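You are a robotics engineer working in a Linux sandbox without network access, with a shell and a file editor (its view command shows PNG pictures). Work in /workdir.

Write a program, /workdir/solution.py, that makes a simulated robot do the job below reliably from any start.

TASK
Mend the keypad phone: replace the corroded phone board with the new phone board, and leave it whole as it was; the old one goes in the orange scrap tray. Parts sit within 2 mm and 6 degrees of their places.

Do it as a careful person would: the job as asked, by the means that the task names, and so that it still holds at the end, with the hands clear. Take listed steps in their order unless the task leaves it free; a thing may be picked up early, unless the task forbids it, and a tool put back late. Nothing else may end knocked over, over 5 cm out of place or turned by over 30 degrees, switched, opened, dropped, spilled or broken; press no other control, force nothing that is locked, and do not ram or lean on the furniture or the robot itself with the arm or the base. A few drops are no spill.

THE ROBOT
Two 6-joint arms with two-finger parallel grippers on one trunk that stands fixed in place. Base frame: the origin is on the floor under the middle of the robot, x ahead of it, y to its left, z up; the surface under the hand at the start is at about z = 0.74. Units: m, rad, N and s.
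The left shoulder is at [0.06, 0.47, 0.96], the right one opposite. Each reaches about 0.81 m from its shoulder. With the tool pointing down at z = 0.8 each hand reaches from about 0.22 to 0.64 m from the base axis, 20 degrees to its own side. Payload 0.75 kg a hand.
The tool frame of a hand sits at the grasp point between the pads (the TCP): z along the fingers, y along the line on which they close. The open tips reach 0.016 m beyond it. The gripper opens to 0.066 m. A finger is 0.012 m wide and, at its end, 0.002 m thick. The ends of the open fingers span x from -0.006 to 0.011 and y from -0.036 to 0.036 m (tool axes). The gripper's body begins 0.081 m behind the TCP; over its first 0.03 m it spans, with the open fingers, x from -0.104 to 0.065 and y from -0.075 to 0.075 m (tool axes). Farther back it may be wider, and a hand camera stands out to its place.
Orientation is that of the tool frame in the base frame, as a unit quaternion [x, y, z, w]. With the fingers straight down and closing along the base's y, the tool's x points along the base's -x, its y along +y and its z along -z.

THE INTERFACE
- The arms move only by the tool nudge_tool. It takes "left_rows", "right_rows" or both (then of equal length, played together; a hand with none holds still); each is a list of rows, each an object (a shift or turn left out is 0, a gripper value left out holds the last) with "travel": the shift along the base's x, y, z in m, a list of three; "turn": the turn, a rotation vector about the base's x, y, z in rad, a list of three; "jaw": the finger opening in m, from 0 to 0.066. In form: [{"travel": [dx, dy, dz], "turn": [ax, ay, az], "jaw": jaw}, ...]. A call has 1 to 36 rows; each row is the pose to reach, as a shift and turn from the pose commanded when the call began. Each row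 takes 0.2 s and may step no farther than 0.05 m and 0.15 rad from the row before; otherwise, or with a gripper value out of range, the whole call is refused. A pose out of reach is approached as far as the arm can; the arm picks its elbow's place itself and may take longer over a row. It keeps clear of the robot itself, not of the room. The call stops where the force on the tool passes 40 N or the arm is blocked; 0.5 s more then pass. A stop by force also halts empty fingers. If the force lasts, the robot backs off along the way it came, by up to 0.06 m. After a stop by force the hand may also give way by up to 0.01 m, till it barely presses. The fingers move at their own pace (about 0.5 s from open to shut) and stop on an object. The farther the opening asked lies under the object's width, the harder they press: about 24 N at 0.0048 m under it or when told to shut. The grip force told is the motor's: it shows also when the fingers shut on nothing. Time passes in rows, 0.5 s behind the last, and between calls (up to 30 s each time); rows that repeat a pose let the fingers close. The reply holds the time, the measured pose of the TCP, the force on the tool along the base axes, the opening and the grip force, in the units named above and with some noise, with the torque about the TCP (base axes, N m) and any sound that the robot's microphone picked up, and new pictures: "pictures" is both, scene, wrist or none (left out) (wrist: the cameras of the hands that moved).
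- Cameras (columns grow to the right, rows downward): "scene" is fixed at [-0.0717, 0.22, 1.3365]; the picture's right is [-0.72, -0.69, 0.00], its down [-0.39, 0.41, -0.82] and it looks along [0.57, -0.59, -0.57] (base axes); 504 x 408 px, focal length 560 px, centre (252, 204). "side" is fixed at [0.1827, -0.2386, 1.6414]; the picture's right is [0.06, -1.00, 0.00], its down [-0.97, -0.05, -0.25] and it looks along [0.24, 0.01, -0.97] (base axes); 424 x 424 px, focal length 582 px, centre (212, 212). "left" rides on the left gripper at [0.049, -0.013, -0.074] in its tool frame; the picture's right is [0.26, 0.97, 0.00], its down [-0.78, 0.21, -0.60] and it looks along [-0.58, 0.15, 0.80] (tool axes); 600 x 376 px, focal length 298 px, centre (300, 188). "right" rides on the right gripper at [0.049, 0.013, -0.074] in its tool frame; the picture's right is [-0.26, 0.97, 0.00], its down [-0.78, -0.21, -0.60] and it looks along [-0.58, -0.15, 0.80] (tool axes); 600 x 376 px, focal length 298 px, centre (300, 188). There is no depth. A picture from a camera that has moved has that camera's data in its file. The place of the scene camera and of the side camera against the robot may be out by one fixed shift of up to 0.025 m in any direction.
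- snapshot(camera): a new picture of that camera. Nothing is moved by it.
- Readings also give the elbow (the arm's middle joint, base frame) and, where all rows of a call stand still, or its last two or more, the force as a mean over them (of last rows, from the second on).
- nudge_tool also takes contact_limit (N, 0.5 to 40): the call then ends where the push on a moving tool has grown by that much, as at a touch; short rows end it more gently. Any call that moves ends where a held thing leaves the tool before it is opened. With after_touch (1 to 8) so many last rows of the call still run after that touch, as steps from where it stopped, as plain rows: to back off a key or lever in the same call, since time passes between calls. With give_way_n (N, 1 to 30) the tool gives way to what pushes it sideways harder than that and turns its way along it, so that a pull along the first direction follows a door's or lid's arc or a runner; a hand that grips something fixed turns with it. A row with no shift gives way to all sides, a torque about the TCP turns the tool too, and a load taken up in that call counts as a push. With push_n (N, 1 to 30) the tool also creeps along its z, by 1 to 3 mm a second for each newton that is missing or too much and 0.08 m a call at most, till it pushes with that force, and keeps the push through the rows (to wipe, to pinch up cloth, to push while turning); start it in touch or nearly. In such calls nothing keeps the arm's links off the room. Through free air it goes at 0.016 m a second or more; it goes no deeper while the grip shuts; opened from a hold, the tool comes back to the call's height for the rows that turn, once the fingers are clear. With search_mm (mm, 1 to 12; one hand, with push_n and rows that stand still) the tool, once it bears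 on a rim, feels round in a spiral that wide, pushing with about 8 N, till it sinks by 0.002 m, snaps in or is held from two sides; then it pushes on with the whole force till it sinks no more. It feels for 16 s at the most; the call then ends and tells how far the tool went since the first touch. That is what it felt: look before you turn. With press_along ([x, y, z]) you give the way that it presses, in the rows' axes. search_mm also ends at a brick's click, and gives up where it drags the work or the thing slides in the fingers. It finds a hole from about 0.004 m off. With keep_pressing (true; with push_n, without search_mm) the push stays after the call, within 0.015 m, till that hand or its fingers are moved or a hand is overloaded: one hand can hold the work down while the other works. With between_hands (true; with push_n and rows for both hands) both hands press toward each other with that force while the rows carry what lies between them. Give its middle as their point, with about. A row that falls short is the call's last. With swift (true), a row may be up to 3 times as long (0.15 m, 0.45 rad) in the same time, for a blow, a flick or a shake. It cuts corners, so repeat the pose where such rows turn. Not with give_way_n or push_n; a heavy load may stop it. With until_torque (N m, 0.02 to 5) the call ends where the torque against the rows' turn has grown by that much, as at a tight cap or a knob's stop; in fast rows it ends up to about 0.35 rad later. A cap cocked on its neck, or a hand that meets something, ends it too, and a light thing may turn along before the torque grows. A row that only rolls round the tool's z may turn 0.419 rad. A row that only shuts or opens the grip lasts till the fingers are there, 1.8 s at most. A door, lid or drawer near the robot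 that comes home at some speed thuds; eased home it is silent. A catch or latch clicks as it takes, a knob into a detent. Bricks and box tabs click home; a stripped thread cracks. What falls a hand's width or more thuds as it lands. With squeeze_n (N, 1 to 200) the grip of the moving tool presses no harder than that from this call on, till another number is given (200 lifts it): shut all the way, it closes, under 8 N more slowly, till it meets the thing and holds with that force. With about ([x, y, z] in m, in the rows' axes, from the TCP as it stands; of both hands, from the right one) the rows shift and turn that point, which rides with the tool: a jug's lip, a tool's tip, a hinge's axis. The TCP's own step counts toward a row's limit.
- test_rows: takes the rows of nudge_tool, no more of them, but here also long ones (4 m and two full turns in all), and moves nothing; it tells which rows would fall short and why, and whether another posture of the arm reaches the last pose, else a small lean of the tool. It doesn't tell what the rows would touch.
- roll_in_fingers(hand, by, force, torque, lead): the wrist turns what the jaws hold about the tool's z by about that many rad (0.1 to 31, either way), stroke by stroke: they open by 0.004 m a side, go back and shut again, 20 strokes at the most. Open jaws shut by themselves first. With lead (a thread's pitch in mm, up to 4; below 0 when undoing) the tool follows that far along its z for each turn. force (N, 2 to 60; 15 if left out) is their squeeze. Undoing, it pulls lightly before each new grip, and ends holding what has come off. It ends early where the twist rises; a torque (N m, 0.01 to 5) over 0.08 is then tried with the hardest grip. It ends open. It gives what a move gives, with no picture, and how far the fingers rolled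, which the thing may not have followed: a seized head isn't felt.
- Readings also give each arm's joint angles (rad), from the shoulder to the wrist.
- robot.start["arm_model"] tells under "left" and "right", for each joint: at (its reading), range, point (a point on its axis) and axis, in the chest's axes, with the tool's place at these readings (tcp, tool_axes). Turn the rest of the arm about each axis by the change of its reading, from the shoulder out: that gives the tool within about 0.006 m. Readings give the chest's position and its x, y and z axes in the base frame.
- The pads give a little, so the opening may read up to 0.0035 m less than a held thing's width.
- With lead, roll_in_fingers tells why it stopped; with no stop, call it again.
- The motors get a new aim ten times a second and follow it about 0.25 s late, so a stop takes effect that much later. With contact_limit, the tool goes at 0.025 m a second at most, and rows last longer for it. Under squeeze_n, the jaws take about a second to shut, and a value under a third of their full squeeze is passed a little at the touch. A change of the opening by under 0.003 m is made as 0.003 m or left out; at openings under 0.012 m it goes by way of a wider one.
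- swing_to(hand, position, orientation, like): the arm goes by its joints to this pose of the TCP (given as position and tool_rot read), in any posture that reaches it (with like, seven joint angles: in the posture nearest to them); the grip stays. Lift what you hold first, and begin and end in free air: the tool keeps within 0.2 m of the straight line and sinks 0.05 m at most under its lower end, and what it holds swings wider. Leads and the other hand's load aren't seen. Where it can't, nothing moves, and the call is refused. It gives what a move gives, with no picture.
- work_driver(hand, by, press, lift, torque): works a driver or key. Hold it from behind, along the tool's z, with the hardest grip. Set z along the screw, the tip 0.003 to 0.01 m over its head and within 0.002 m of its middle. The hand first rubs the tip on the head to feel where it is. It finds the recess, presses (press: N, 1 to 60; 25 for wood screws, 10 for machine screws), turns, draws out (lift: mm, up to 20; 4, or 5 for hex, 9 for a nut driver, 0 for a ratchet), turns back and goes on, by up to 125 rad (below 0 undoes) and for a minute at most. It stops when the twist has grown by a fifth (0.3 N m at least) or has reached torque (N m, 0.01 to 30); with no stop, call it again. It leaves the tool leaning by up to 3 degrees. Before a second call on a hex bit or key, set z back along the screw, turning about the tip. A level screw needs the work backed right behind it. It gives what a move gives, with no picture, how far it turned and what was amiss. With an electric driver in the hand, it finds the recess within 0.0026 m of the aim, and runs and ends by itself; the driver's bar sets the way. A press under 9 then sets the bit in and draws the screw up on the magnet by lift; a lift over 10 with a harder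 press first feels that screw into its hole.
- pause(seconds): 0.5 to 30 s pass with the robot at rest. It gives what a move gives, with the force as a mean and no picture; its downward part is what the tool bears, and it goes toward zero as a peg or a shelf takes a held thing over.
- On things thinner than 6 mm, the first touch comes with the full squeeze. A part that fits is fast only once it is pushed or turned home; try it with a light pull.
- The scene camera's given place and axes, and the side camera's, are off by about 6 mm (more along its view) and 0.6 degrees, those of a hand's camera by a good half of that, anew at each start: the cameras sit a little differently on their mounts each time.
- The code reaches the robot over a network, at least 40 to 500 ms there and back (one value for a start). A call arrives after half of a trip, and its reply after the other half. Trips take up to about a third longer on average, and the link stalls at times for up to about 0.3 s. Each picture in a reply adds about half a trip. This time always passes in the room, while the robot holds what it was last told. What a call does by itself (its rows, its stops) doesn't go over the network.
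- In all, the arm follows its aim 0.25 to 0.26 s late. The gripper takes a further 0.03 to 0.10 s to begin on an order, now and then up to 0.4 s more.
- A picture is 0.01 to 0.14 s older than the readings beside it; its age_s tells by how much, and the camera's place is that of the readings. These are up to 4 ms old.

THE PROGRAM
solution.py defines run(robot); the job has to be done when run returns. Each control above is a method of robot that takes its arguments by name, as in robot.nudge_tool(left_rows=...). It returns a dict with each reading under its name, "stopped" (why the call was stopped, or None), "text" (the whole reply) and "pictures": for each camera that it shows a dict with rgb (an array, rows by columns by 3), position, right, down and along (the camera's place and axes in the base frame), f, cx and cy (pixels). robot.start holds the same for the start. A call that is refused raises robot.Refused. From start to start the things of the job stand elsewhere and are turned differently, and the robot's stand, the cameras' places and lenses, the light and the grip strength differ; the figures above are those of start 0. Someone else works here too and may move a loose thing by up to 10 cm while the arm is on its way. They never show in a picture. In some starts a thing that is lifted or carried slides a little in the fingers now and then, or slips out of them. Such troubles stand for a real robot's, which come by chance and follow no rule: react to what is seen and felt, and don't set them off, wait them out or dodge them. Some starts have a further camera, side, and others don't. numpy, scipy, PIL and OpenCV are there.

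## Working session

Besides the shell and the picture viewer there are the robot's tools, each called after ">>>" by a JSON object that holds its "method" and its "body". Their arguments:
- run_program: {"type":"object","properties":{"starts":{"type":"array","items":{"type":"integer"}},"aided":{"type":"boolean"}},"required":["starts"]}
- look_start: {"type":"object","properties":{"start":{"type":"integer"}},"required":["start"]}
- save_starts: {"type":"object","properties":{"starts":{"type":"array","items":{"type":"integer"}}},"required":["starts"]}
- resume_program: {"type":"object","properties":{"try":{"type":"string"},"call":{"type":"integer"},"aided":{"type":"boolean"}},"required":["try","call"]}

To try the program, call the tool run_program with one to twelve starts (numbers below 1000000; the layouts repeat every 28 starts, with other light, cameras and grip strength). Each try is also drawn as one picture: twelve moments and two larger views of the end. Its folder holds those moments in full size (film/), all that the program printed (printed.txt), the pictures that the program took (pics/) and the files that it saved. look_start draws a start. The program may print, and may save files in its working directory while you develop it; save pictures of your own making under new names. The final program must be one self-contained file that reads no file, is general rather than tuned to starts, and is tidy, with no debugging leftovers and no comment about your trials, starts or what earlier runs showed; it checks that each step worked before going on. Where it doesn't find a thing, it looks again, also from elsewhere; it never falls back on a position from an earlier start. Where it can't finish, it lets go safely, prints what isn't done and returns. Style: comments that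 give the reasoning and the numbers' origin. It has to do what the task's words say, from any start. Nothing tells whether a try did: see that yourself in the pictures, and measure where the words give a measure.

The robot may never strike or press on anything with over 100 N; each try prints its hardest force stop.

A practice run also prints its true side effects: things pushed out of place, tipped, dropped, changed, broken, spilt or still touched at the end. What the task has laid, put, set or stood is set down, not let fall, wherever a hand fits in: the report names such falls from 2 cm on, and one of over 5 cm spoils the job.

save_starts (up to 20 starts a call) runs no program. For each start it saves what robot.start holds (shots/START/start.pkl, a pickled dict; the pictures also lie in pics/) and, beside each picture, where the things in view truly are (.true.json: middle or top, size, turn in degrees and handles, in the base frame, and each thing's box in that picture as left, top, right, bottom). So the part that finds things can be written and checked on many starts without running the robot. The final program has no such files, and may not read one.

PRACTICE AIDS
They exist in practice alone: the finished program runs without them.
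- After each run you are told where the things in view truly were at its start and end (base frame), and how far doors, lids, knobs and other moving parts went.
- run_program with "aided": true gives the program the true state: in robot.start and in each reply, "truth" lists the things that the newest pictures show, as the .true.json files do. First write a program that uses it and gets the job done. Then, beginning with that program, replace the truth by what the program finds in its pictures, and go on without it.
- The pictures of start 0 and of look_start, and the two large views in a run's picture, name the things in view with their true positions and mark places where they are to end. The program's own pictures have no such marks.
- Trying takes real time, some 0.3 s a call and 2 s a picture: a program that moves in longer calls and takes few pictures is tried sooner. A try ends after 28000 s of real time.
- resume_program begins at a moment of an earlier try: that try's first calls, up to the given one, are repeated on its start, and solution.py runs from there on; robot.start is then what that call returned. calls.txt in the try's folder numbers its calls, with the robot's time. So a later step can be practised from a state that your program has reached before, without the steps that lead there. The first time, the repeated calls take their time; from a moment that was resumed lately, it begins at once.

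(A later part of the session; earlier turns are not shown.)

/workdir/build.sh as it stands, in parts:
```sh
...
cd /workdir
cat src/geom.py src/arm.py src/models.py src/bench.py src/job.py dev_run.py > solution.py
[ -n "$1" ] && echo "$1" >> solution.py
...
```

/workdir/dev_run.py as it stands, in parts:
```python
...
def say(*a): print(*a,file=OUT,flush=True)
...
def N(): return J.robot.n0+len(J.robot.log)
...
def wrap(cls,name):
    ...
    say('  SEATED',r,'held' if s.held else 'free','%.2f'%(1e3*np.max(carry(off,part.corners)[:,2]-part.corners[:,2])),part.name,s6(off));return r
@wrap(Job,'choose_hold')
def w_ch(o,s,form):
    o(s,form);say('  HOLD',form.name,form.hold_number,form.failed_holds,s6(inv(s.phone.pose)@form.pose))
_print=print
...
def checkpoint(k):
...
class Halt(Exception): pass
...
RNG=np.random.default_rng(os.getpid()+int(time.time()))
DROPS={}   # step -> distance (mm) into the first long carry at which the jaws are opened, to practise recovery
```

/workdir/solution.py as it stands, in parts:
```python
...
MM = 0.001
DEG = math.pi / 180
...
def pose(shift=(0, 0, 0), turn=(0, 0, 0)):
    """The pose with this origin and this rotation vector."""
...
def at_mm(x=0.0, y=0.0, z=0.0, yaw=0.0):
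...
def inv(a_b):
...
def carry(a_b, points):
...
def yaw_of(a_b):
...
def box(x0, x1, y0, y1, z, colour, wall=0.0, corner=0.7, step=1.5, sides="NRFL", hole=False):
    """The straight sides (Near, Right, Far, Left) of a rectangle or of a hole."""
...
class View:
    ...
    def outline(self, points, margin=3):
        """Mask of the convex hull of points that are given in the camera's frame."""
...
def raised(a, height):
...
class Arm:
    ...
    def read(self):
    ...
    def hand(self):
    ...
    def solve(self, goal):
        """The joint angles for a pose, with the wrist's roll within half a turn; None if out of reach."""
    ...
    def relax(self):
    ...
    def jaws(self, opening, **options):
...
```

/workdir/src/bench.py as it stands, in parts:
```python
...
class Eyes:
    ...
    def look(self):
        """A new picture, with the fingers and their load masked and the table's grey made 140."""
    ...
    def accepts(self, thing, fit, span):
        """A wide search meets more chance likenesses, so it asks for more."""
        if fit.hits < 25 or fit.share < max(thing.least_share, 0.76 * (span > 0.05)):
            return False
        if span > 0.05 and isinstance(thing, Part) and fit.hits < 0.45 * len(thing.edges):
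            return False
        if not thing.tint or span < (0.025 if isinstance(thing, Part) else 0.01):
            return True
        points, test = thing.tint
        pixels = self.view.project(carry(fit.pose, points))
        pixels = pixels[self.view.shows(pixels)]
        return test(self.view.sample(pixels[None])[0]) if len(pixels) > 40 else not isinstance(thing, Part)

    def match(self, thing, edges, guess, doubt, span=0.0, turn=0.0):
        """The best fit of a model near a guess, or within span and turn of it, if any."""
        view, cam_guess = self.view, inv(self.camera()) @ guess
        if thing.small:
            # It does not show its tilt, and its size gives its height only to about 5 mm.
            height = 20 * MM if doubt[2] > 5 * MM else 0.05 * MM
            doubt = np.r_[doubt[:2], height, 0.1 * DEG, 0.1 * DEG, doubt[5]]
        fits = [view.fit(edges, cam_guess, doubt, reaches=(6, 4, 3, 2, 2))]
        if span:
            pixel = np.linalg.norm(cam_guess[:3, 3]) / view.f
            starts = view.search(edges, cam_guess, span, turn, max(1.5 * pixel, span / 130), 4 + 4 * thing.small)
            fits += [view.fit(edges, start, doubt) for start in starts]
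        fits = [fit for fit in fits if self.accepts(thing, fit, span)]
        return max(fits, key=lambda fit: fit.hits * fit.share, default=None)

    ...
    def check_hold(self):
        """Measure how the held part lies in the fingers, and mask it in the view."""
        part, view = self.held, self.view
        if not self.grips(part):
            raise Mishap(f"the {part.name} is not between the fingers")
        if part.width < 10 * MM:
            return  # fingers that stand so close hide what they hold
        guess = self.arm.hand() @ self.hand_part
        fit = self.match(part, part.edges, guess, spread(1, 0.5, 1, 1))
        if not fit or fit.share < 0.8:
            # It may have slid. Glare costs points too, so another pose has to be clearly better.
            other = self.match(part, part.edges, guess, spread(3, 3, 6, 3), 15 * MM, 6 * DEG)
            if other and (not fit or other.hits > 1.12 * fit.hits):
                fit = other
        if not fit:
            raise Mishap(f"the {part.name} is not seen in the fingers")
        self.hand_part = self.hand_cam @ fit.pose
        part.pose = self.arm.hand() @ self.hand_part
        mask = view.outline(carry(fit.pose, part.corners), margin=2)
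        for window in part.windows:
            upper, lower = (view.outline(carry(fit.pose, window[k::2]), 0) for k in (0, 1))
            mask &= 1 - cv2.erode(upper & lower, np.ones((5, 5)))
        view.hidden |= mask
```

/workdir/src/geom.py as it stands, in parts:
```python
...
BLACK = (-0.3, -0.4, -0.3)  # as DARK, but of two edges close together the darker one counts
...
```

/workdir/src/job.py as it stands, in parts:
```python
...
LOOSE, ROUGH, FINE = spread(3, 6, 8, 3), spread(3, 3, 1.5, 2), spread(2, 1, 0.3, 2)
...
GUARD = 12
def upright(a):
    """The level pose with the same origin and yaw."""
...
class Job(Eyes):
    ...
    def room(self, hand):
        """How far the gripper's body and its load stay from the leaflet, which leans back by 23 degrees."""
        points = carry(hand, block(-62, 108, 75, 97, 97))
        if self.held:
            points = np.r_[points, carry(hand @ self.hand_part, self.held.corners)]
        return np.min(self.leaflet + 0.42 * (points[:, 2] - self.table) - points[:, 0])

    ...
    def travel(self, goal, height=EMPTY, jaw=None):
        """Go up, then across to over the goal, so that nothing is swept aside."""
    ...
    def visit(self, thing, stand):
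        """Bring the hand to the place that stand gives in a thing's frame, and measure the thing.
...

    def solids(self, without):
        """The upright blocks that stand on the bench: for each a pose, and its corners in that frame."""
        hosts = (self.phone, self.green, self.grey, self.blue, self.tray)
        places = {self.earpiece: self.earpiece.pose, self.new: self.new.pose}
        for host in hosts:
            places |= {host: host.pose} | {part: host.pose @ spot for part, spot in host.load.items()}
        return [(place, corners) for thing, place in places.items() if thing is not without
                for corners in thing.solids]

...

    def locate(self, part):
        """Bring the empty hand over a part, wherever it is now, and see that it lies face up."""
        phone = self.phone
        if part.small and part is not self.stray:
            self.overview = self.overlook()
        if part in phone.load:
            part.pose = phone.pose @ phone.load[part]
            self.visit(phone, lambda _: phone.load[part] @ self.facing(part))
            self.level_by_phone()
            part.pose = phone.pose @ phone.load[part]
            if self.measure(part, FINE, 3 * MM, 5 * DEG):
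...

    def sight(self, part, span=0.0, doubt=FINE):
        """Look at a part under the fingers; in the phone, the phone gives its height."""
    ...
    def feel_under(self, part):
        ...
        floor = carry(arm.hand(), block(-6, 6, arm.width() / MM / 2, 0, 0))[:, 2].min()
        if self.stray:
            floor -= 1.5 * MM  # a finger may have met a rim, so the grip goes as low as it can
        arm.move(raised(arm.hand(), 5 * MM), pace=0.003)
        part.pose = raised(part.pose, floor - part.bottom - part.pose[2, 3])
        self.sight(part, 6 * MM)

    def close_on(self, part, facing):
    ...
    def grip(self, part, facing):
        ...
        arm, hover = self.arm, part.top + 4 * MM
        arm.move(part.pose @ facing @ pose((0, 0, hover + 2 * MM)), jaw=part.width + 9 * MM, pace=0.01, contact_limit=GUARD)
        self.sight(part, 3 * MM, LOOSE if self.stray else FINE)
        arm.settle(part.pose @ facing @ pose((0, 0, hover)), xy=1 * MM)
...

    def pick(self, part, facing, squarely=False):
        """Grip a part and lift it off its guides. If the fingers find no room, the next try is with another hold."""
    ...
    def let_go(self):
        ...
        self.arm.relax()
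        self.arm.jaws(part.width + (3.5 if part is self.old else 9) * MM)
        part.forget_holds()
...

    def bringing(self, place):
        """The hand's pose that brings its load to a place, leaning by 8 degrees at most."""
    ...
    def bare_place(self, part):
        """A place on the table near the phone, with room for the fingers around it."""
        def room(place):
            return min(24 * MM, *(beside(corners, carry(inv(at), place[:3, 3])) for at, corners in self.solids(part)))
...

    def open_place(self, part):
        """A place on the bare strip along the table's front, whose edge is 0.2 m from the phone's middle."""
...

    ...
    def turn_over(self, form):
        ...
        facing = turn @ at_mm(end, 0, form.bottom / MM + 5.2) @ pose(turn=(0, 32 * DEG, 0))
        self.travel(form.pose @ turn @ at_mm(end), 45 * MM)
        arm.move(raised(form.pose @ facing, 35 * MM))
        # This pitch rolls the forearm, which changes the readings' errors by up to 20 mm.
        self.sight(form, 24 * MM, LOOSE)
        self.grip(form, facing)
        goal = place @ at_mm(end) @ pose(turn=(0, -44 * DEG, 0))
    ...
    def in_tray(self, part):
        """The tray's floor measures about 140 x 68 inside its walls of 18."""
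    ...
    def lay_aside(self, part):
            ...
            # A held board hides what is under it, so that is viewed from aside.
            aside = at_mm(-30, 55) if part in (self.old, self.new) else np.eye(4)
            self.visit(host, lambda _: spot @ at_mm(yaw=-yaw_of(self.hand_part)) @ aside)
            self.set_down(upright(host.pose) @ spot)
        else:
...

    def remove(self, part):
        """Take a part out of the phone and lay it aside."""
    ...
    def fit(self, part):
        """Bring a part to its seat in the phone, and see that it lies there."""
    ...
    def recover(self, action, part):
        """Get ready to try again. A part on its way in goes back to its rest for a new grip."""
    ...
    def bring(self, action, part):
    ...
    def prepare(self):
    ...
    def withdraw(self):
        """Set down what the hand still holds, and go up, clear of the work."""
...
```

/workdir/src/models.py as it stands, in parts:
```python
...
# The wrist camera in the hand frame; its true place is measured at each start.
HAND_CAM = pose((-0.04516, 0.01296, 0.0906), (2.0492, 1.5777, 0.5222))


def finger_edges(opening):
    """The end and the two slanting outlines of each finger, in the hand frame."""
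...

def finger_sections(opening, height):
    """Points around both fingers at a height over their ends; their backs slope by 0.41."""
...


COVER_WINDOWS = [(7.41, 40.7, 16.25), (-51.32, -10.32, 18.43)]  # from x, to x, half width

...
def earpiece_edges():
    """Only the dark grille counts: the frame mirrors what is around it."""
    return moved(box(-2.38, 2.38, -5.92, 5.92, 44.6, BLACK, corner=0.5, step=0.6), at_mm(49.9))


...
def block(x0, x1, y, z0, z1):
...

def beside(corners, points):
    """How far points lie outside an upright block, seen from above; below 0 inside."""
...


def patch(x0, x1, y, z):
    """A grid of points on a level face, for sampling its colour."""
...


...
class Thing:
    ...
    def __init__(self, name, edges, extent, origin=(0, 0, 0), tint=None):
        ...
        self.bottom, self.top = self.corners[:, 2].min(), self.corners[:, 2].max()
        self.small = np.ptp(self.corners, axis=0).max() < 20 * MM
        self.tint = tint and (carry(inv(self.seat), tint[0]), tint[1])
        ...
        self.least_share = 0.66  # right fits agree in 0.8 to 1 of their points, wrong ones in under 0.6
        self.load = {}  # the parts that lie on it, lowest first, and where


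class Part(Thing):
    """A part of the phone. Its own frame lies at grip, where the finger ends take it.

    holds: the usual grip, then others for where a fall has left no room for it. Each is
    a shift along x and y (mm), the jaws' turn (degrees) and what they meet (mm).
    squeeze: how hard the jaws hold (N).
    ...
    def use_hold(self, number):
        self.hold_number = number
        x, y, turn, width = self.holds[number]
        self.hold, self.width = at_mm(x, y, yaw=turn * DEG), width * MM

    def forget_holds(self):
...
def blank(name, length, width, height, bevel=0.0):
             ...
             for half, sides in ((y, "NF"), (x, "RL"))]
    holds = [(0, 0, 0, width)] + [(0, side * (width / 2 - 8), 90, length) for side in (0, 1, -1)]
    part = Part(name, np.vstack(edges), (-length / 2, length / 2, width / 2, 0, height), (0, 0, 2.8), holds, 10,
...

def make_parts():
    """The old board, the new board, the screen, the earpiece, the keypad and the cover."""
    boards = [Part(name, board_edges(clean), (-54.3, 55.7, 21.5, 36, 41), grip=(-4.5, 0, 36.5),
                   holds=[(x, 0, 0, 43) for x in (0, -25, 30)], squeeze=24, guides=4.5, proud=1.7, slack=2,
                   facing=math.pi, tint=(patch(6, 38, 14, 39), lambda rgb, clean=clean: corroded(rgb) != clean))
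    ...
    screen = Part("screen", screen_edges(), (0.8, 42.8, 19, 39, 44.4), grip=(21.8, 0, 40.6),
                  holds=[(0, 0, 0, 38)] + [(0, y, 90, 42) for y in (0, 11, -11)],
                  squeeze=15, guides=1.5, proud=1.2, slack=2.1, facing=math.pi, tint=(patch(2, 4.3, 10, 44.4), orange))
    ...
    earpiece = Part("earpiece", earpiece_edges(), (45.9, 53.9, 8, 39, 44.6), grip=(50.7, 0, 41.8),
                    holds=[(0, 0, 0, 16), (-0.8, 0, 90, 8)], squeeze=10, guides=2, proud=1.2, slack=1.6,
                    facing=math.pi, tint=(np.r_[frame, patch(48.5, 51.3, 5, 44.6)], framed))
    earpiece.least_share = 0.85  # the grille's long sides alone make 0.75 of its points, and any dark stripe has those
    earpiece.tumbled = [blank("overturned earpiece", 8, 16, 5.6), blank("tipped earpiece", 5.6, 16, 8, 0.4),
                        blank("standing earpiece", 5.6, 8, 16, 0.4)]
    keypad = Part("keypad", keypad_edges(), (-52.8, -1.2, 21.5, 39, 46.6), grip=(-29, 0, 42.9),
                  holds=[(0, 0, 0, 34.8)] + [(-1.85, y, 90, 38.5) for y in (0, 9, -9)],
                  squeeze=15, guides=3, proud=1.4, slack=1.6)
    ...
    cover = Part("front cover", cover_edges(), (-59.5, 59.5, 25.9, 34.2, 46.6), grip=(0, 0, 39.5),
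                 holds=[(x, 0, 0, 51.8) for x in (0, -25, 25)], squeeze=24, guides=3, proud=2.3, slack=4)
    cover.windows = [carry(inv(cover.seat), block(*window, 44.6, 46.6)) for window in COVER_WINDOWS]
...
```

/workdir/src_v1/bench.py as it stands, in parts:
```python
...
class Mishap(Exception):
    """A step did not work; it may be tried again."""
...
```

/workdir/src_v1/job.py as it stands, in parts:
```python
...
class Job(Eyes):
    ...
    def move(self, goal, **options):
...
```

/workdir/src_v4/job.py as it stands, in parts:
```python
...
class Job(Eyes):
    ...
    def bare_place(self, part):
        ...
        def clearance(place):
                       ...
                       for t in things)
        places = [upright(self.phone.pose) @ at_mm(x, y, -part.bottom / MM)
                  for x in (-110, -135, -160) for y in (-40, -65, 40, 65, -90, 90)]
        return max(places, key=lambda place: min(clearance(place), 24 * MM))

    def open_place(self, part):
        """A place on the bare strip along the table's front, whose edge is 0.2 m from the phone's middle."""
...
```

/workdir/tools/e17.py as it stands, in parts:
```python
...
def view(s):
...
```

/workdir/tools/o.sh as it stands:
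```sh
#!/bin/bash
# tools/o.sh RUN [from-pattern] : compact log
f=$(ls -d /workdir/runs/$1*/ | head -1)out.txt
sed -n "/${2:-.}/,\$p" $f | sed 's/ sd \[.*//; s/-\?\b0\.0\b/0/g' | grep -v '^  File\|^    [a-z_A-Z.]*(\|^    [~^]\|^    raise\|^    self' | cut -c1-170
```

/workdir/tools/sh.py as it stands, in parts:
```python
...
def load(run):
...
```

```bash
cd /workdir; python3 - <<'EOF'
p='src/models.py'; s=open(p).read()
s=s.replace("box(-2.38, 2.38, -5.92, 5.92, 44.6, BLACK, corner=0.5, step=0.6)","box(-2.26, 2.26, -5.8, 5.8, 44.6, BLACK, corner=0.38, step=0.6)")
s=s.replace('''    earpiece.least_share = 0.85  # the grille's long sides alone make 0.75 of its points, and any dark stripe has those
''','''    earpiece.least_share = 0.88  # three sides of the grille make 0.875 of its points, and many dark stripes have those
    earpiece.bloom = 0.5  # its frame shines more or less, and eats into the grille
''')
s=s.replace('''        self.load = {}  # the parts''','''        self.bloom = 0.001
        self.load = {}  # the parts''')
old=s[s.index("def finger_sections("):s.index("COVER_WINDOWS = [")]
s=s.replace(old,'''def finger_points(opening):
    """Points all around the lowest 36 mm of both fingers, whose backs slope by 0.41."""
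    return np.array([(x * (6 + 0.3 * z), side * (opening / MM / 2 + back * (2.1 + 0.41 * z)), z) for z in range(0, 37, 3)
                     for x in (-1, 0, 1) for back in (0, 1) for side in (1, -1)]) * MM


''')
old=s[s.index("def beside("):s.index("def patch(")]
s=s.replace(old,'''def outside(corners, points):
    """How far the nearest of some points lies outside a block; below 0 if it is inside."""
    return np.maximum(corners.min(0) - points, points - corners.max(0)).max(-1).min()


''')
s=s.replace('''    a shift along x and y (mm), the jaws' turn (degrees) and what they meet (mm).''','''    a shift along x, y and z (mm), the jaws' turn (degrees) and the width that they meet (mm).''')
s=s.replace('''        x, y, turn, width = self.holds[number]
        self.hold, self.width = at_mm(x, y, yaw=turn * DEG), width * MM
''','''        *shift, turn, width = self.holds[number]
        self.hold, self.width = at_mm(*shift, turn * DEG), width * MM
        self.opening = self.width + (6 if number else 9) * MM
''')
s=s.replace("holds = [(0, 0, 0, width)] + [(0, side * (width / 2 - 8), 90, length) for side in (0, 1, -1)]","holds = [(0, 0, 0, 0, width)] + [(0, side * (width / 2 - 8), 0, 90, length) for side in (0, 1, -1)]")
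s=s.replace('''    boards = [Part(name,''','''    # A board can also be taken by its two bars, and the cover by the bridge between its windows.
    boards = [Part(name,''')
s=s.replace("holds=[(x, 0, 0, 43) for x in (0, -25, 30)], squeeze","holds=[(0, 0, 0, 0, 43), (26.45, 0, 2.8, 90, 47), (-38, 0, 0, 0, 43), (48, 0, 0, 0, 43)],\n                   squeeze")
s=s.replace("holds=[(0, 0, 0, 38)] + [(0, y, 90, 42) for y in (0, 11, -11)]","holds=[(0, 0, 0, 0, 38)] + [(0, y, 0, 90, 42) for y in (0, 11, -11)]")
s=s.replace("holds=[(0, 0, 0, 16), (-0.8, 0, 90, 8)]","holds=[(0, 0, 0, 0, 16)] + [(-0.8, y, 0, 90, 8) for y in (0, 6, -6)]")
s=s.replace("holds=[(0, 0, 0, 34.8)] + [(-1.85, y, 90, 38.5) for y in (0, 9, -9)]","holds=[(0, 0, 0, 0, 34.8)] + [(-1.85, y, 0, 90, 38.5) for y in (0, 9, -9)]")
s=s.replace("holds=[(x, 0, 0, 51.8) for x in (0, -25, 25)], squeeze","holds=[(0, 0, 0, 0, 51.8), (-1.45, 0, 4, 90, 17.7), (-38, 0, 0, 0, 51.8), (38, 0, 0, 0, 51.8)],\n                 squeeze")
s=s.replace('''HAND_CAM = pose((-0.04516, 0.01296, 0.0906), (2.0492, 1.5777, 0.5222))
''','''HAND_CAM = pose((-0.04516, 0.01296, 0.0906), (2.0492, 1.5777, 0.5222))
# The corners of the underside of the gripper's body, from the robot's description.
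BODY = np.array([(x, y, 97) for x in (-62, 108) for y in (-75, 75)]) * MM
''')
open(p,'w').write(s)

p='src/bench.py'; s=open(p).read()
s=s.replace('''        fits = [view.fit(edges, cam_guess, doubt, reaches=(6, 4, 3, 2, 2))]
''','''        # A far reach may catch a glint beside a small thing's edge, so that gets a short one too.
        fits = [view.fit(edges, cam_guess, doubt, reaches, thing.bloom)
                for reaches in [(6, 4, 3, 2, 2)] + [(3, 2, 2)] * thing.small]
''')
s=s.replace("fits += [view.fit(edges, start, doubt) for start in starts]","fits += [view.fit(edges, start, doubt, bloom=thing.bloom) for start in starts]")
s=s.replace('''        if part.width < 10 * MM:
            return  # fingers that stand so close hide what they hold
''','')
s=s.replace('''        if not fit:
            raise Mishap(f"the {part.name} is not seen in the fingers")
        self.hand_part = self.hand_cam @ fit.pose
        part.pose = self.arm.hand() @ self.hand_part
        mask = view.outline(carry(fit.pose, part.corners), margin=2)
''','''        if fit:
            self.hand_part = self.hand_cam @ fit.pose
        elif part.hold_number == 0:  # in the other holds the fingers may hide too much of it
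            raise Mishap(f"the {part.name} is not seen in the fingers")
        part.pose, cam_part = self.arm.hand() @ self.hand_part, inv(self.hand_cam) @ self.hand_part
        mask = view.outline(carry(cam_part, part.corners), margin=2)
''')
s=s.replace("view.outline(carry(fit.pose, window[k::2]), 0)","view.outline(carry(cam_part, window[k::2]), 0)")
s=s.replace("fit.hits < 0.45 * len(thing.edges):","fit.hits < min(0.45 * len(thing.edges), 110):")
open(p,'w').write(s)

p='src/job.py'; s=open(p).read()
s=s.replace("points = carry(hand, block(-62, 108, 75, 97, 97))","points = carry(hand, BODY)")
old=s[s.index("    def solids(self, without):"):s.index("    def locate(self, part):")]
new='''    def clearance(self, points, without):
        """How far some points stay from the things on the bench."""
        places = {self.earpiece: self.earpiece.pose, self.new: self.new.pose}
        for host in (self.phone, self.green, self.grey, self.blue, self.tray):
            places |= {host: host.pose} | {part: host.pose @ spot for part, spot in host.load.items()}
        return min(outside(corners, carry(inv(place), points))
                   for thing, place in places.items() if thing is not without for corners in thing.solids)

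    def choose_hold(self, form):
        """Of the holds that have failed least often, take the first that leaves the fingers room."""
        # Its height against the things around it is known to 6 mm; but it has to lie on one of them.
        x0, _, _, _, x1, y, _, _ = 0, 0, 0, 0, 0, 0, 0, 0
        (x0, _, _), (x1, y, _) = form.corners.min(0) / MM + 2.5, form.corners.max(0) / MM - 2.5
        underside = carry(form.pose, patch(x0, x1, y, form.bottom / MM))
        lift = max(self.table - underside[:, 2].min(), -6 * MM)
        while lift < 6 * MM and self.clearance(underside + (0, 0, lift), self.stray) < 0:
            lift += 1 * MM

        def merit(number):
            form.use_hold(number)
            for facing in self.facings(form):
                fingers = carry(raised(form.pose, lift + 2 * MM) @ facing, finger_points(form.opening))
                return -form.failed_holds.count(number), min(self.clearance(fingers, self.stray), 2.5 * MM)
            return -math.inf, 0
        form.use_hold(max(range(len(form.holds)), key=merit))

    def facings(self, part):
        """The hand's poses in a part's frame for gripping it, the best first.

        That is square to the part and the usual way round, if the hand then leans by 25
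        degrees at most. Else it may pitch, which keeps the pads flat and lowers their corners.
        """
        facings = [part.hold @ at_mm(z=6 * math.sin(abs(pitch)), yaw=yaw) @ pose(turn=(0, pitch, 0))
                   for pitch in np.radians([0, 10, -10, 20, -20, 30, -30, 45, -45])
                   for yaw in (part.facing, part.facing + math.pi)]
        for facing in sorted(facings, key=lambda facing: -min((part.pose @ facing)[2, 2], math.cos(25 * DEG))):
            goal = part.pose @ facing
            clear = self.room(goal) > 0 and carry(goal, BODY)[:, 2].min() > self.table + 48 * MM
            if clear and self.arm.solve(raised(goal, 20 * MM)) is not None:
                yield facing

    def facing(self, part):
        for facing in self.facings(part):
            return facing
        raise Mishap(f"the {part.name} lies where the hand cannot take it")

'''
new=new.replace("        x0, _, _, _, x1, y, _, _ = 0, 0, 0, 0, 0, 0, 0, 0\n","")
s=s.replace(old,new)
s=s.replace('''        arm.move(part.pose @ facing @ pose((0, 0, hover + 2 * MM)), jaw=part.width + 9 * MM, pace=0.01, contact_limit=GUARD)
''','''        if self.stray:
            # Leaning rolls the forearm, which changes the readings' errors by up to 20 mm.
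            arm.move(part.pose @ facing @ pose((0, 0, hover + 30 * MM)), jaw=part.opening, contact_limit=GUARD)
            self.sight(part, 24 * MM, LOOSE)
        arm.move(part.pose @ facing @ pose((0, 0, hover + 2 * MM)), jaw=part.opening, pace=0.01, contact_limit=GUARD)
''')
s=s.replace('''        self.travel(form.pose @ turn @ at_mm(end), 45 * MM)
        arm.move(raised(form.pose @ facing, 35 * MM))
        # This pitch rolls the forearm, which changes the readings' errors by up to 20 mm.
        self.sight(form, 24 * MM, LOOSE)
''','''        self.travel(form.pose @ turn @ at_mm(end), 50 * MM)
''')
s=s.replace("self.arm.jaws(part.width + (3.5 if part is self.old else 9) * MM)","self.arm.jaws(part.width + 3.5 * MM if part is self.old else part.opening)")
old=s[s.index("        def room(place):"):s.index("    def open_place(self, part):")]
s=s.replace(old,'''        places = [upright(self.phone.pose) @ at_mm(x, y, -part.bottom / MM)
                  for x in (-110, -135, -160) for y in (-40, -65, 40, 65, -90, 90)]
        return max(places, key=lambda place: min(self.clearance(place[:3, 3], part), 24 * MM))

''')
s=s.replace('''            aside = at_mm(-30, 55) if part in (self.old, self.new) else np.eye(4)
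            self.visit(host, lambda _: spot @ at_mm(yaw=-yaw_of(self.hand_part)) @ aside)
''','''            aside = (30, -55) if part in (self.old, self.new) else (0, 0)
            self.visit(host, lambda _: spot @ at_mm(*aside, yaw=-yaw_of(self.hand_part)))
''')
open(p,'w').write(s)

p='dev_run.py'; s=open(p).read()
s=s.replace('''    o(s,form);say('  HOLD',form.name,form.hold_number,form.failed_holds,''','''    CL.clear();o(s,form);say('  HOLD',form.name,form.hold_number,form.failed_holds,'/'.join('%.1f'%(c*1e3) for c in CL),''')
s=s.replace('''@wrap(Job,'choose_hold')''','''CL=[]
@wrap(Job,'clearance')
def w_cl(o,s,p,w):
    r=o(s,p,w)
    if len(p)==156: CL.append(r)
    return r
@wrap(Job,'choose_hold')''')
open(p,'w').write(s)
EOF
cat > dev_x.py <<'EOF'
# drill: drop each part several times on its way between phone and rest, and recover it
def drill(part,n):
    for k in range(n):
        try:
            if not J.held:
                J.locate(part);J.pick(part,J.facing(part));J.look()
            host,x={J.cover:(J.green,-10),J.keypad:(J.grey,-50),J.screen:(J.grey,25),J.old:(J.tray,-4.5),J.new:(J.blue,-4.5),J.earpiece:(None,0)}[part]
            ends=[upright(J.phone.pose)@part.seat,upright(host.pose)@at_mm(x) if host else J.bare_place(part)]
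            if part is J.old: ends[1]=ends[1]@at_mm(30,-55)
            if RNG.random()<.5 and part is not J.old or part is J.new: ends=ends[::-1]
            if part is J.new and RNG.random()<.2: ends=ends[::-1]
            J.travel(J.bringing(ends[0]))
            DROPS[K-1]=RNG.uniform(.05,.9)
            say('DRILL',part.name,k)
            J.travel(J.bringing(ends[1]))
        except Mishap as m: say('PRINT',m)
        DROPS.clear();n0=N();notes=[]
        for f in range(7):
            try:
                J.recover(J.remove,part)
                if part is J.old and k<n-1 and not J.held:
                    J.locate(part)
                    if J.in_tray(part): J.stray=None;_print('old board in tray');return
                    J.pick(part,J.facing(part));J.look();J.stray=None
                else: J.remove(part)
                break
            except Mishap as m: say('PRINT c%d'%N(),m);notes.append(str(m)[-22:])
        else:
            _print('FAILED',part.name,k);say('FAILED');raise Halt()
        say('RECOVERED',N()-n0);RES.append('%s%d:%d'%(part.name.split()[0][:3],len(notes),N()-n0))
RES=[]
_print0=_print
def _print(*a,**k):
    if 'slipped' not in a[0]: _print0(*a,**k)
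def w_work(s):
    global K
    s.prepare()
    try:
        for part in (s.cover,s.keypad,s.earpiece,s.screen,s.old,s.new):
            if part in s.removed: continue
            n=DRILLS.get(part.name,0)
            if n:
                s.arm.relax();checkpoint(K);K+=1
                drill(part,n)
                if part is not s.new: s.removed.append(part)
            elif part is not s.new: s.bring(s.remove,part)
    finally: _print(' '.join(RES))
    s.withdraw();raise Halt()
Job.work=w_work
EOF
cat > drill.sh <<'EOF'
#!/bin/bash
# ./drill.sh cover keypad earpiece screen old new  (numbers of drops)
cd /workdir; ./build.sh "DRILLS={'front cover':$1,'keypad':$2,'earpiece':$3,'screen':$4,'old board':$5,'new board':$6}"; cat dev_x.py >> solution.py; python3 -m py_compile solution.py
EOF
chmod +x drill.sh; ./drill.sh 3 3 0 3 3 3
```

```text
(no output)
```

>>> {"method": "run_program", "body": {"starts": [25,27]}}

```text
start 25: the program ran to its end; ended at 7 s after 3 calls; force stops 0; side effects: none; picture: runs/040_start25/film.png
truly, at the start (base frame, m): new phone board middle [0.429, -0.147, 0.755], turned -93.0 degrees; small phone screen middle [0.467, -0.245, 0.782], turned -90.0 degrees; black keypad middle [0.418, -0.245, 0.783], turned -90.0 degrees; red front cover middle [0.445, -0.245, 0.78], turned -90.0 degrees; scrap top [0.445, -0.05, 0.744], turned -90.0 degrees; woofer middle [0.315, 0.105, 0.756], turned -90.0 degrees; woofer middle [0.405, 0.105, 0.756], turned -90.0 degrees; orange scrap tray middle [0.445, -0.05, 0.751], turned -90.0 degrees; tweeter middle [0.49, 0.105, 0.752], turned -90.0 degrees; blue board rest middle [0.428, -0.147, 0.746], turned -93.0 degrees; grey front panel middle [0.405, 0.197, 0.748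], turned -90.0 degrees; grey parts rest middle [0.43, -0.35, 0.746], turned -90.0 degrees; phone holder middle [0.445, -0.245, 0.762], turned -90.0 degrees; green parts rest middle [0.43, -0.425, 0.746], turned -90.0 degrees; brown speaker cabinet middle [0.405, 0.3, 0.771], turned -90.0 degrees; phone leaflet middle [0.62, -0.25, 0.887], turned -89.0 degrees
truly, at the end (base frame, m): new phone board middle [0.429, -0.147, 0.755], turned -93.0 degrees; small phone screen middle [0.467, -0.245, 0.782], turned -90.0 degrees; black keypad middle [0.418, -0.245, 0.783], turned -90.0 degrees; red front cover middle [0.445, -0.245, 0.78], turned -90.0 degrees; scrap top [0.445, -0.05, 0.744], turned -90.0 degrees; blue board rest middle [0.428, -0.147, 0.746], turned -93.0 degrees; phone holder middle [0.445, -0.245, 0.762], turned -90.0 degrees; orange scrap tray middle [0.445, -0.05, 0.751], turned -90.0 degrees; woofer middle [0.315, 0.105, 0.756], turned -90.0 degrees; phone leaflet middle [0.62, -0.25, 0.887], turned -89.0 degrees; brown speaker cabinet middle [0.405, 0.3, 0.771], turned -90.0 degrees; grey front panel middle [0.405, 0.197, 0.748], turned -90.0 degrees; grey parts rest middle [0.43, -0.35, 0.746], turned -90.0 degrees; woofer middle [0.405, 0.105, 0.756], turned -90.0 degrees; tweeter middle [0.49, 0.105, 0.752], turned -90.0 degrees; green parts rest middle [0.43, -0.425, 0.746], turned -90.0 degrees
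CRASH TypeError("can't multiply sequence by non-int of type 'numpy.bool'")
calls 3 pics 1 2s

start 27: the program ran to its end; ended at 7 s after 3 calls; force stops 0; side effects: none; picture: runs/040_start27/film.png
truly, at the start (base frame, m): new phone board middle [0.489, -0.145, 0.755], turned -85.0 degrees; small phone screen middle [0.517, -0.245, 0.782], turned -90.0 degrees; black keypad middle [0.468, -0.245, 0.783], turned -90.0 degrees; red front cover middle [0.495, -0.245, 0.78], turned -90.0 degrees; scrap top [0.487, -0.043, 0.744], turned -95.0 degrees; woofer middle [0.365, 0.105, 0.756], turned -90.0 degrees; woofer middle [0.455, 0.105, 0.756], turned -90.0 degrees; orange scrap tray middle [0.487, -0.043, 0.751], turned -95.0 degrees; tweeter middle [0.54, 0.105, 0.752], turned -90.0 degrees; grey front panel middle [0.455, 0.197, 0.748], turned -90.0 degrees; blue board rest middle [0.488, -0.145, 0.746], turned -85.0 degrees; grey parts rest middle [0.48, -0.35, 0.746], turned -90.0 degrees; green parts rest middle [0.48, -0.425, 0.746], turned -90.0 degrees; phone holder middle [0.495, -0.245, 0.762], turned -90.0 degrees; brown speaker cabinet middle [0.455, 0.3, 0.771], turned -90.0 degrees; phone leaflet middle [0.683, -0.213, 0.887], turned -89.0 degrees
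truly, at the end (base frame, m): new phone board middle [0.489, -0.145, 0.755], turned -85.0 degrees; small phone screen middle [0.517, -0.245, 0.782], turned -90.0 degrees; black keypad middle [0.468, -0.245, 0.783], turned -90.0 degrees; red front cover middle [0.495, -0.245, 0.78], turned -90.0 degrees; scrap top [0.487, -0.043, 0.744], turned -95.0 degrees; blue board rest middle [0.488, -0.145, 0.746], turned -85.0 degrees; phone holder middle [0.495, -0.245, 0.762], turned -90.0 degrees; orange scrap tray middle [0.487, -0.043, 0.751], turned -95.0 degrees; woofer middle [0.365, 0.105, 0.756], turned -90.0 degrees; grey parts rest middle [0.48, -0.35, 0.746], turned -90.0 degrees; brown speaker cabinet middle [0.455, 0.3, 0.771], turned -90.0 degrees; grey front panel middle [0.455, 0.197, 0.748], turned -90.0 degrees; woofer middle [0.455, 0.105, 0.756], turned -90.0 degrees; phone leaflet middle [0.683, -0.213, 0.887], turned -89.0 degrees; green parts rest middle [0.48, -0.425, 0.746], turned -90.0 degrees; tweeter middle [0.54, 0.105, 0.752], turned -90.0 degrees
CRASH TypeError("can't multiply sequence by non-int of type 'numpy.bool'")
calls 3 pics 1 2s
```

```bash
cd /workdir; sed -i 's/self.small = np.ptp(self.corners, axis=0).max() < 20 \* MM/self.small = bool(np.ptp(self.corners, axis=0).max() < 20 * MM)/' src/models.py; ./drill.sh 3 3 0 3 3 3
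```

```text
(no output)
```

>>> {"method": "run_program", "body": {"starts": [25,27]}}

```text
start 25: the program ran to its end; ended at 1652 s after 998 calls; force stops 0; side effects: none; picture: runs/041_start25/film.png
truly, at the start (base frame, m): new phone board middle [0.429, -0.147, 0.755], turned -93.0 degrees; small phone screen middle [0.467, -0.245, 0.782], turned -90.0 degrees; black keypad middle [0.418, -0.245, 0.783], turned -90.0 degrees; red front cover middle [0.445, -0.245, 0.78], turned -90.0 degrees; scrap top [0.445, -0.05, 0.744], turned -90.0 degrees; woofer middle [0.315, 0.105, 0.756], turned -90.0 degrees; woofer middle [0.405, 0.105, 0.756], turned -90.0 degrees; orange scrap tray middle [0.445, -0.05, 0.751], turned -90.0 degrees; tweeter middle [0.49, 0.105, 0.752], turned -90.0 degrees; blue board rest middle [0.428, -0.147, 0.746], turned -93.0 degrees; grey front panel middle [0.405, 0.197, 0.748], turned -90.0 degrees; grey parts rest middle [0.43, -0.35, 0.746], turned -90.0 degrees; phone holder middle [0.445, -0.245, 0.762], turned -90.0 degrees; green parts rest middle [0.43, -0.425, 0.746], turned -90.0 degrees; brown speaker cabinet middle [0.405, 0.3, 0.771], turned -90.0 degrees; phone leaflet middle [0.62, -0.25, 0.887], turned -89.0 degrees
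truly, at the end (base frame, m): new phone board middle [0.429, -0.147, 0.755], turned -93.0 degrees; small phone screen middle [0.457, -0.352, 0.754], turned -90.0 degrees; earpiece middle [0.334, -0.283, 0.742], turned -90.0 degrees; black keypad middle [0.38, -0.35, 0.756], turned -90.0 degrees; red front cover middle [0.422, -0.425, 0.758], turned -90.0 degrees; corroded phone board middle [0.476, -0.108, 0.75], turned -91.0 degrees; scrap top [0.445, -0.05, 0.744], turned -90.0 degrees; blue board rest middle [0.428, -0.147, 0.746], turned -93.0 degrees; orange scrap tray middle [0.445, -0.05, 0.751], turned -90.0 degrees; phone leaflet middle [0.62, -0.25, 0.887], turned -89.0 degrees; phone holder middle [0.445, -0.245, 0.762], turned -90.0 degrees; tweeter middle [0.49, 0.105, 0.752], turned -90.0 degrees; woofer middle [0.405, 0.105, 0.756], turned -90.0 degrees; woofer middle [0.315, 0.105, 0.756], turned -90.0 degrees; grey parts rest middle [0.43, -0.351, 0.746], turned -90.0 degrees; brown speaker cabinet middle [0.405, 0.3, 0.771], turned -90.0 degrees
fro0:57 fro0:48 fro0:64 key0:50 key0:132 key0:39 scr0:61 scr0:68 scr1:76
Stopped: row 1 steps farther than a row can; nothing moved
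Not done: the new board is not in the phone; the screen is not in the phone; the earpiece 
calls 997 pics 160 903s

start 27: the program ran to its end; ended at 460 s after 297 calls; force stops 0; side effects: kp holder was pushed out of place; kp rest b was pushed out of place; kp rest a was pushed out of place; kp front is still touched; picture: runs/041_start27/film.png
truly, at the start (base frame, m): new phone board middle [0.489, -0.145, 0.755], turned -85.0 degrees; small phone screen middle [0.517, -0.245, 0.782], turned -90.0 degrees; black keypad middle [0.468, -0.245, 0.783], turned -90.0 degrees; red front cover middle [0.495, -0.245, 0.78], turned -90.0 degrees; scrap top [0.487, -0.043, 0.744], turned -95.0 degrees; woofer middle [0.365, 0.105, 0.756], turned -90.0 degrees; woofer middle [0.455, 0.105, 0.756], turned -90.0 degrees; orange scrap tray middle [0.487, -0.043, 0.751], turned -95.0 degrees; tweeter middle [0.54, 0.105, 0.752], turned -90.0 degrees; grey front panel middle [0.455, 0.197, 0.748], turned -90.0 degrees; blue board rest middle [0.488, -0.145, 0.746], turned -85.0 degrees; grey parts rest middle [0.48, -0.35, 0.746], turned -90.0 degrees; green parts rest middle [0.48, -0.425, 0.746], turned -90.0 degrees; phone holder middle [0.495, -0.245, 0.762], turned -90.0 degrees; brown speaker cabinet middle [0.455, 0.3, 0.771], turned -90.0 degrees; phone leaflet middle [0.683, -0.213, 0.887], turned -89.0 degrees
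truly, at the end (base frame, m): new phone board middle [0.489, -0.145, 0.755], turned -85.0 degrees; small phone screen middle [0.537, -0.363, 0.742], turned -84.0 degrees; black keypad middle [0.448, -0.601, 0.762], turned 0.0 degrees; red front cover middle [0.483, -0.578, 0.791], turned -75.0 degrees; corroded phone board middle [0.476, -0.552, 0.779], turned -88.0 degrees; scrap top [0.487, -0.043, 0.744], turned -95.0 degrees; phone holder middle [0.475, -0.551, 0.762], turned -90.0 degrees; grey parts rest middle [0.491, -0.615, 0.746], turned -90.0 degrees; green parts rest middle [0.492, -0.645, 0.746], turned -90.0 degrees; woofer middle [0.365, 0.105, 0.756], turned -90.0 degrees; brown speaker cabinet middle [0.455, 0.3, 0.771], turned -90.0 degrees; grey front panel middle [0.455, 0.197, 0.748], turned -90.0 degrees; woofer middle [0.455, 0.105, 0.756], turned -90.0 degrees; tweeter middle [0.54, 0.105, 0.752], turned -90.0 degrees; phone leaflet middle [0.683, -0.213, 0.887], turned -89.0 degrees; orange scrap tray middle [0.487, -0.043, 0.751], turned -95.0 degrees
FAILED front cover 1
fro0:72
calls 297 pics 61 313s
```

```bash
cd /workdir; tools/o.sh 041_start27 "DRILL front cover 1" | grep -v "seek.*BAD" | head -42 | cut -c1-165; echo; tail -22 runs/041_start25/out.txt | grep -v "seek.*BAD" | cut -c1-165; grep "HOLD\|PRINT c" runs/041_start25/out.txt | grep -v slipped | cut -c1-110
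```

```text
DRILL front cover 1
DROP front cover 0.1591595753492916
   !! 162 None dropped for practice
PRINT a move was dropped for practice
PRINT c163 the front cover has slipped out of the fingers
    jaws c164 [-0.1 -0.3 0.3|-0.1 0 0] w 4.0 g 0.1 b -0.6
    move c165 travel<recover<drill [0 0 16.9|0 0 0] err [1.9 -0.2 3.0|0 -0.5 0] b -1.2 w 4.0
    move c166 travel<recover<drill [-1.9 0.2 -3.0|-1.2 0.5 0] err [0.6 -1.2 2.5|0.1 -0.3 -0.1] b 0.6 w 4.0
    move c167 travel<seek_around<seek [0 0 57.5|0 0 0] err [0.4 0.8 1.6|0.1 0 0.1] b -1.6 w 4.0
    move c168 travel<seek_around<seek [-0.4 -0.8 -1.6|-0.3 0.3 -0.1] err [-0.6 -1.2 1.3|-0.2 -0.1 0.2] b -0.4 w 66.0
    move c170 travel<seek_around<seek [-47.0 66.3 -1.3|0.2 0.1 -0.2] err [-0.3 0.5 -1.1|-0.6 0.4 0.1] b -0.3 w 66.0
  #33 c171 measure<spot<seek_around front cover 244 1.00  d [6.3 73.7 13.9|-3.4 -0.7 16.9] hand [-44.3 2.0 110.1|2.9 1.1 -16.8]
  HOLD front cover 3 [] -6.0/-2.6/-5.9/0.4 [-20.2 -130.6 19.2|-3.4 -0.8 21.4]
    move c172 travel<visit<locate [79.2 24.8 -38.9|0.6 -0.3 16.8] err [-0.2 0.2 0.2|0.9 -0.3 -0.1] b -0.6 w 66.0
    move c173 travel<visit<locate [0.2 -0.2 -20.2|-0.9 0.3 0.1] err [-1.0 -2.4 -1.3|-0.1 0.1 0.2] b 0.8 w 66.0
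  #34 c174 measure<spot<visit front cover 107 1.00  d [1.3 0.3 2.2|-0.4 -0.3 0] hand [35.2 -5.4 46.7|3.7 0.6 0.1]
    move c175 grip<pick<remove [0.7 5.7 -5.9|-3.2 -2.0 -0.1] err [0.2 0.2 -0.2|-0.1 -0.1 0.1] b 1.1 w 59.0
  #35 c176 measure<sight<grip front cover 107 1.00  d [1.8 0.5 0.5|0.1 -0.4 0.1] hand [36.8 -0.4 40.1|-0.2 0.3 0]
    move c177 grip<pick<remove [2.1 -0.6 -27.0|0.4 -0.2 0] err [0.3 -0.1 -0.3|-0.1 0 0] b 0.9 w 59.0
  #36 c178 measure<sight<grip front cover 107 1.00  d [0.3 1.0 -0.3|0.5 0.1 0.2] hand [37.9 -1.3 13.1|-0.6 0 -0.2]
    settle 1 calls [0.3 -1.1 2.1|-0.5 -0.3 -0.2] -> [-0.1 -0.6 -0.6|-0.2 0 -0.2] b -0.3
    move c180 grip<pick<remove [0.4 0.2 -9.0|0.2 0 0.2] err [-0.5 0.7 0.1|-0.1 0.1 -0.1] b 0.7 w 59.0
    settle 12 calls [-0.5 0.8 1.6|-0.1 0.1 -0.1] -> [0.6 0.9 -0.4|0.5 -0.5 0.3] b 1.2
  #37 c194 measure<sight<close_on front cover 101 1.00  d [0.4 0.1 -0.5|0 0 0] hand [38.4 0.4 0.2|0.2 -0.6 0.1]
    jaws c195 [0.3 0.1 0.2|0.1 0 0.1] w 51.0 g 21.8 b -0.3
    move c196 pick<remove<drill [0 0 4.0|0 0 0] err [0 -0.1 -1.5|-0.1 -0.1 -0.1] b -0.6 w 51.0
    move c197 pick<remove<drill [0 0.1 5.5|0.1 0.1 0.1] err [-0.3 0.2 -1.7|0 0 0] b -1.0 w 51.0
  #38 c198 check_hold<look<remove front cover 86 1.00  d [0.1 0.2 0.1|0 0 0.4] hand [38.6 -0.1 0.2|0.4 -0.6 -0.2]
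    move c199 travel<visit<lay_aside [0 0 34.1|0 0 0] err [0.6 0.3 -0.6|0 0 0] b -1.8 w 51.0
    move c200 travel<visit<lay_aside [-43.1 -181.9 -1.8|2.3 2.2 -15.2] err [1.3 28.8 -0.8|1.2 -0.4 1.2] b 0.9 w 51.0
  #39 c201 check_hold<look<visit front cover 85 1.00  d [-0.2 0.4 0.7|-0.6 0.9 -0.5] hand [38.8 -0.1 0.2|0.9 -1.6 0.4]
  #39 c201 measure<spot<visit green rest 9 0.07 BAD d [3.8 -9.3 -0.4|0 0.2 0.9] hand [-8.9 36.1 48.1|3.1 -2.2 0.2]
    move c202 travel<seek_around<seek [0 0 1.4|-1.2 0.4 0] err [-1.5 -1.1 -1.0|0 0.1 -1.0] b -0.1 w 51.0
  #40 c203 check_hold<look<seek_around front cover 84 0.99  d [0 0 0.2|-0.1 0.2 -0.1] hand [38.8 -0.1 0.1|1.0 -1.7 0.4]
    move c204 travel<seek_around<seek [-50.0 63.1 1.0|0 -0.1 1.0] err [-2.7 -16.1 -1.5|-0.9 0.4 -1.0] b -0.4 w 51.0
  #41 c205 check_hold<look<seek_around front cover 85 1.00  d [-0.1 -0.1 0.4|0 0.4 0] hand [38.9 0 0|1.0 -2.2 0.4]
    move c206 travel<seek_around<seek [26.8 -121.8 1.5|0.9 -0.4 1.0] err [-0.9 -3.0 -0.6|0.6 -0.1 -0.7] b 0 w 51.1
  #42 c207 check_hold<look<seek_around front cover 77 0.93  d [-0.6 0 -0.8|0.6 -2.6 0.3] hand [39.4 -0.2 -1.0|0.4 0.4 0.1]
    move c208 travel<seek_around<seek [-70.2 61.6 -0.7|-0.6 0.1 0.7] err [-2.4 -7.9 -1.1|-0.3 0.3 0] b -0.5 w 51.1
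  #43 c209 check_hold<look<seek_around front cover 83 1.00  d [0.2 -0.2 -1.0|0.6 -1.1 0.2] hand [39.2 -0.1 -0.7|-0.3 1.5 0]
    move c210 travel<seek_around<seek [0 0 3.1|0 0 0] err [-0.1 -2.6 -1.5|-0.1 -0.3 0.1] b -1.1 w 51.1
    move c211 travel<seek_around<seek [160.2 38.0 1.5|0.4 0 -0.2] err [1.2 1.7 0.7|-0.3 0 0.4] b -0.7 w 51.1

PRINT c978 the old board has slipped out of the fingers
    jaws c979 [0.5 -0.0 0.4|-0.1 0.0 0.1] w 4.1 g 0.0 b -0.5
    move c980 travel<recover<drill [0.0 0.0 12.5|0.0 0.0 0.0] err [-1.7 -1.1 -7.5|-0.4 0.6 0.0] b -1.1 w 4.1
    move c981 travel<recover<drill [1.7 1.1 7.5|-0.2 -0.5 -0.0] err [1.7 -3.1 -2.5|-0.5 -0.1 -0.5] b -1.5 w 4.1
    move c982 travel<seek_around<seek [0.0 0.0 62.5|0.0 0.0 0.0] err [-2.3 0.2 0.7|0.2 -0.2 0.1] b -1.2 w 4.1
    move c983 travel<seek_around<seek [2.3 -0.2 -0.7|0.2 0.4 -0.1] err [-0.7 -1.5 1.4|0.2 -0.1 0.0] b 0.0 w 66.0
  #156 c984 measure<spot<seek_around old board 120 0.87  d [-1.9 -2.6 1.9|-24.8 2.0 -1.0] hand [-0.5 -56.0 116.4|25.0 -1.9 0.4] sd [ 0.2s
  HOLD old board 1 [] -11.0/7.4/-10.9 [24.5 135.9 2.8|-24.6 2.0 -0.3]
    move c985 travel<visit<locate [-68.6 0.0 10.0|0.0 0.0 0.0] err [-1.4 -0.5 -1.7|-0.1 0.2 0.2] b 0.1 w 66.0
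    move c988 travel<visit<locate [98.9 -1.8 -49.2|19.0 3.3 -21.7] err [5.1 2.4 1.5|0.2 -2.3 0.1] b -0.4 w 66.0
    move c989 travel<visit<locate [-5.1 -2.4 -21.5|-0.2 2.3 -0.1] err [-2.1 -1.1 -0.9|0.0 0.1 0.1] b 0.8 w 66.0
  #157 c990 measure<spot<visit old board 162 0.89  d [0.4 1.0 3.7|-1.2 -3.5 -0.6] hand [25.7 -31.3 54.9|37.5 -34.5 84.0] sd [ 0.1s
  #157 c990 measure<spot<in_tray scrap tray 136 1.00  d [-1.0 5.6 -2.4|-0.1 -0.8 0.3] hand [50.7 -64.2 72.7|16.3 -15.2 87.5] sd [ 0.1s
    move c991 grip<pick<drill [1.5 10.1 -20.4|2.7 21.7 -177.7] err [-1.6 -6.6 14.4|-0.2 -18.4 120.5] b -0.5 w 53.0
  #158 c992 measure<sight<grip old board 174 0.90  d [0.3 0.2 -2.1|-1.2 0.6 -0.2] hand [24.6 -26.7 52.9|41.0 -22.4 27.0] sd [ 0.1s
    move c993 grip<pick<drill [2.9 3.0 -44.5|-0.9 17.5 -121.2] err [-3.0 -3.7 43.2|0.7 -17.6 120.9] b -0.8 w 53.0
  #159 c994 measure<sight<grip old board 175 0.90  d [-0.2 -0.1 0.0|-0.0 0.0 -0.1] hand [24.6 -26.6 51.4|40.9 -22.6 26.9] sd [ 0.1s
PRINT c994 Stopped: row 1 steps farther than a row can; nothing moved
    move c996 travel<withdraw [0.0 0.0 67.9|5.1 -6.2 0.0] err [2.2 -0.3 6.3|0.7 0.0 -2.0] b -0.3 w 53.0
    move c997 travel<withdraw [-2.2 0.3 -6.3|-0.7 -0.0 2.0] err [-0.0 0.1 1.1|0.3 0.2 -0.7] b 0.5 w 53.0
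PRINT c997 Not done: the new board is not in the phone; the screen is not in the phone; the earpiece 
PRINT c997 calls 997 pics 160 903s
  HOLD front cover 0 [] 7.0/15.8/6.7/7.3 [-21.8 -142.7 15.8|-1.9 -0.4 0.7]
  HOLD front cover 1 [] -5.2/11.5/-4.3/-3.2 [-9.7 -63.5 11.9|16.1 0.0 0.3]
  HOLD front cover 0 [] 14.7/5.5/15.5/14.2 [-4.6 -27.7 37.0|33.2 1.1 -5.1]
  HOLD keypad 3 [] 0.2/0.5/0.5/0.5 [-34.5 -7.8 42.3|-0.1 -0.8 -0.1]
  HOLD overturned keypad 1 [] -0.8/4.6/7.9/7.2 [-47.5 -82.1 9.5|-27.1 -1.2 -0.1]
  HOLD keypad 0 [] 24.5/24.1/31.3/17.6 [-153.3 -46.4 3.2|1.5 -0.5 87.4]
  HOLD keypad 0 [] 6.6/6.0/6.0/5.9 [-67.9 -103.1 15.3|0.2 -1.1 0.0]
  HOLD screen 0 [] 3.8/4.7/3.5/5.8 [24.6 -3.8 48.9|-6.1 3.3 1.5]
  HOLD screen 1 [] -5.7/6.8/-1.5/-0.2 [28.5 -68.1 2.8|-5.4 0.5 -6.4]
  HOLD screen 1 [] 1.8/3.1/8.4/4.0 [15.6 -79.7 6.8|-18.9 -0.2 -0.4]
PRINT c913 a move was stopped in row 5 (right hand): the held thing left the tool; the commanded pose
  HOLD screen 1 [] 0.0/4.8/7.2/3.2 [13.2 -78.0 7.3|-18.5 0.4 -0.3]
  HOLD old board 1 [] -11.0/7.4/-10.9 [24.5 135.9 2.8|-24.6 2.0 -0.3]
PRINT c994 Stopped: row 1 steps farther than a row can; nothing moved
PRINT c997 Not done: the new board is not in the phone; the screen is not in the phone; the earpiece 
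PRINT c997 calls 997 pics 160 903s
```

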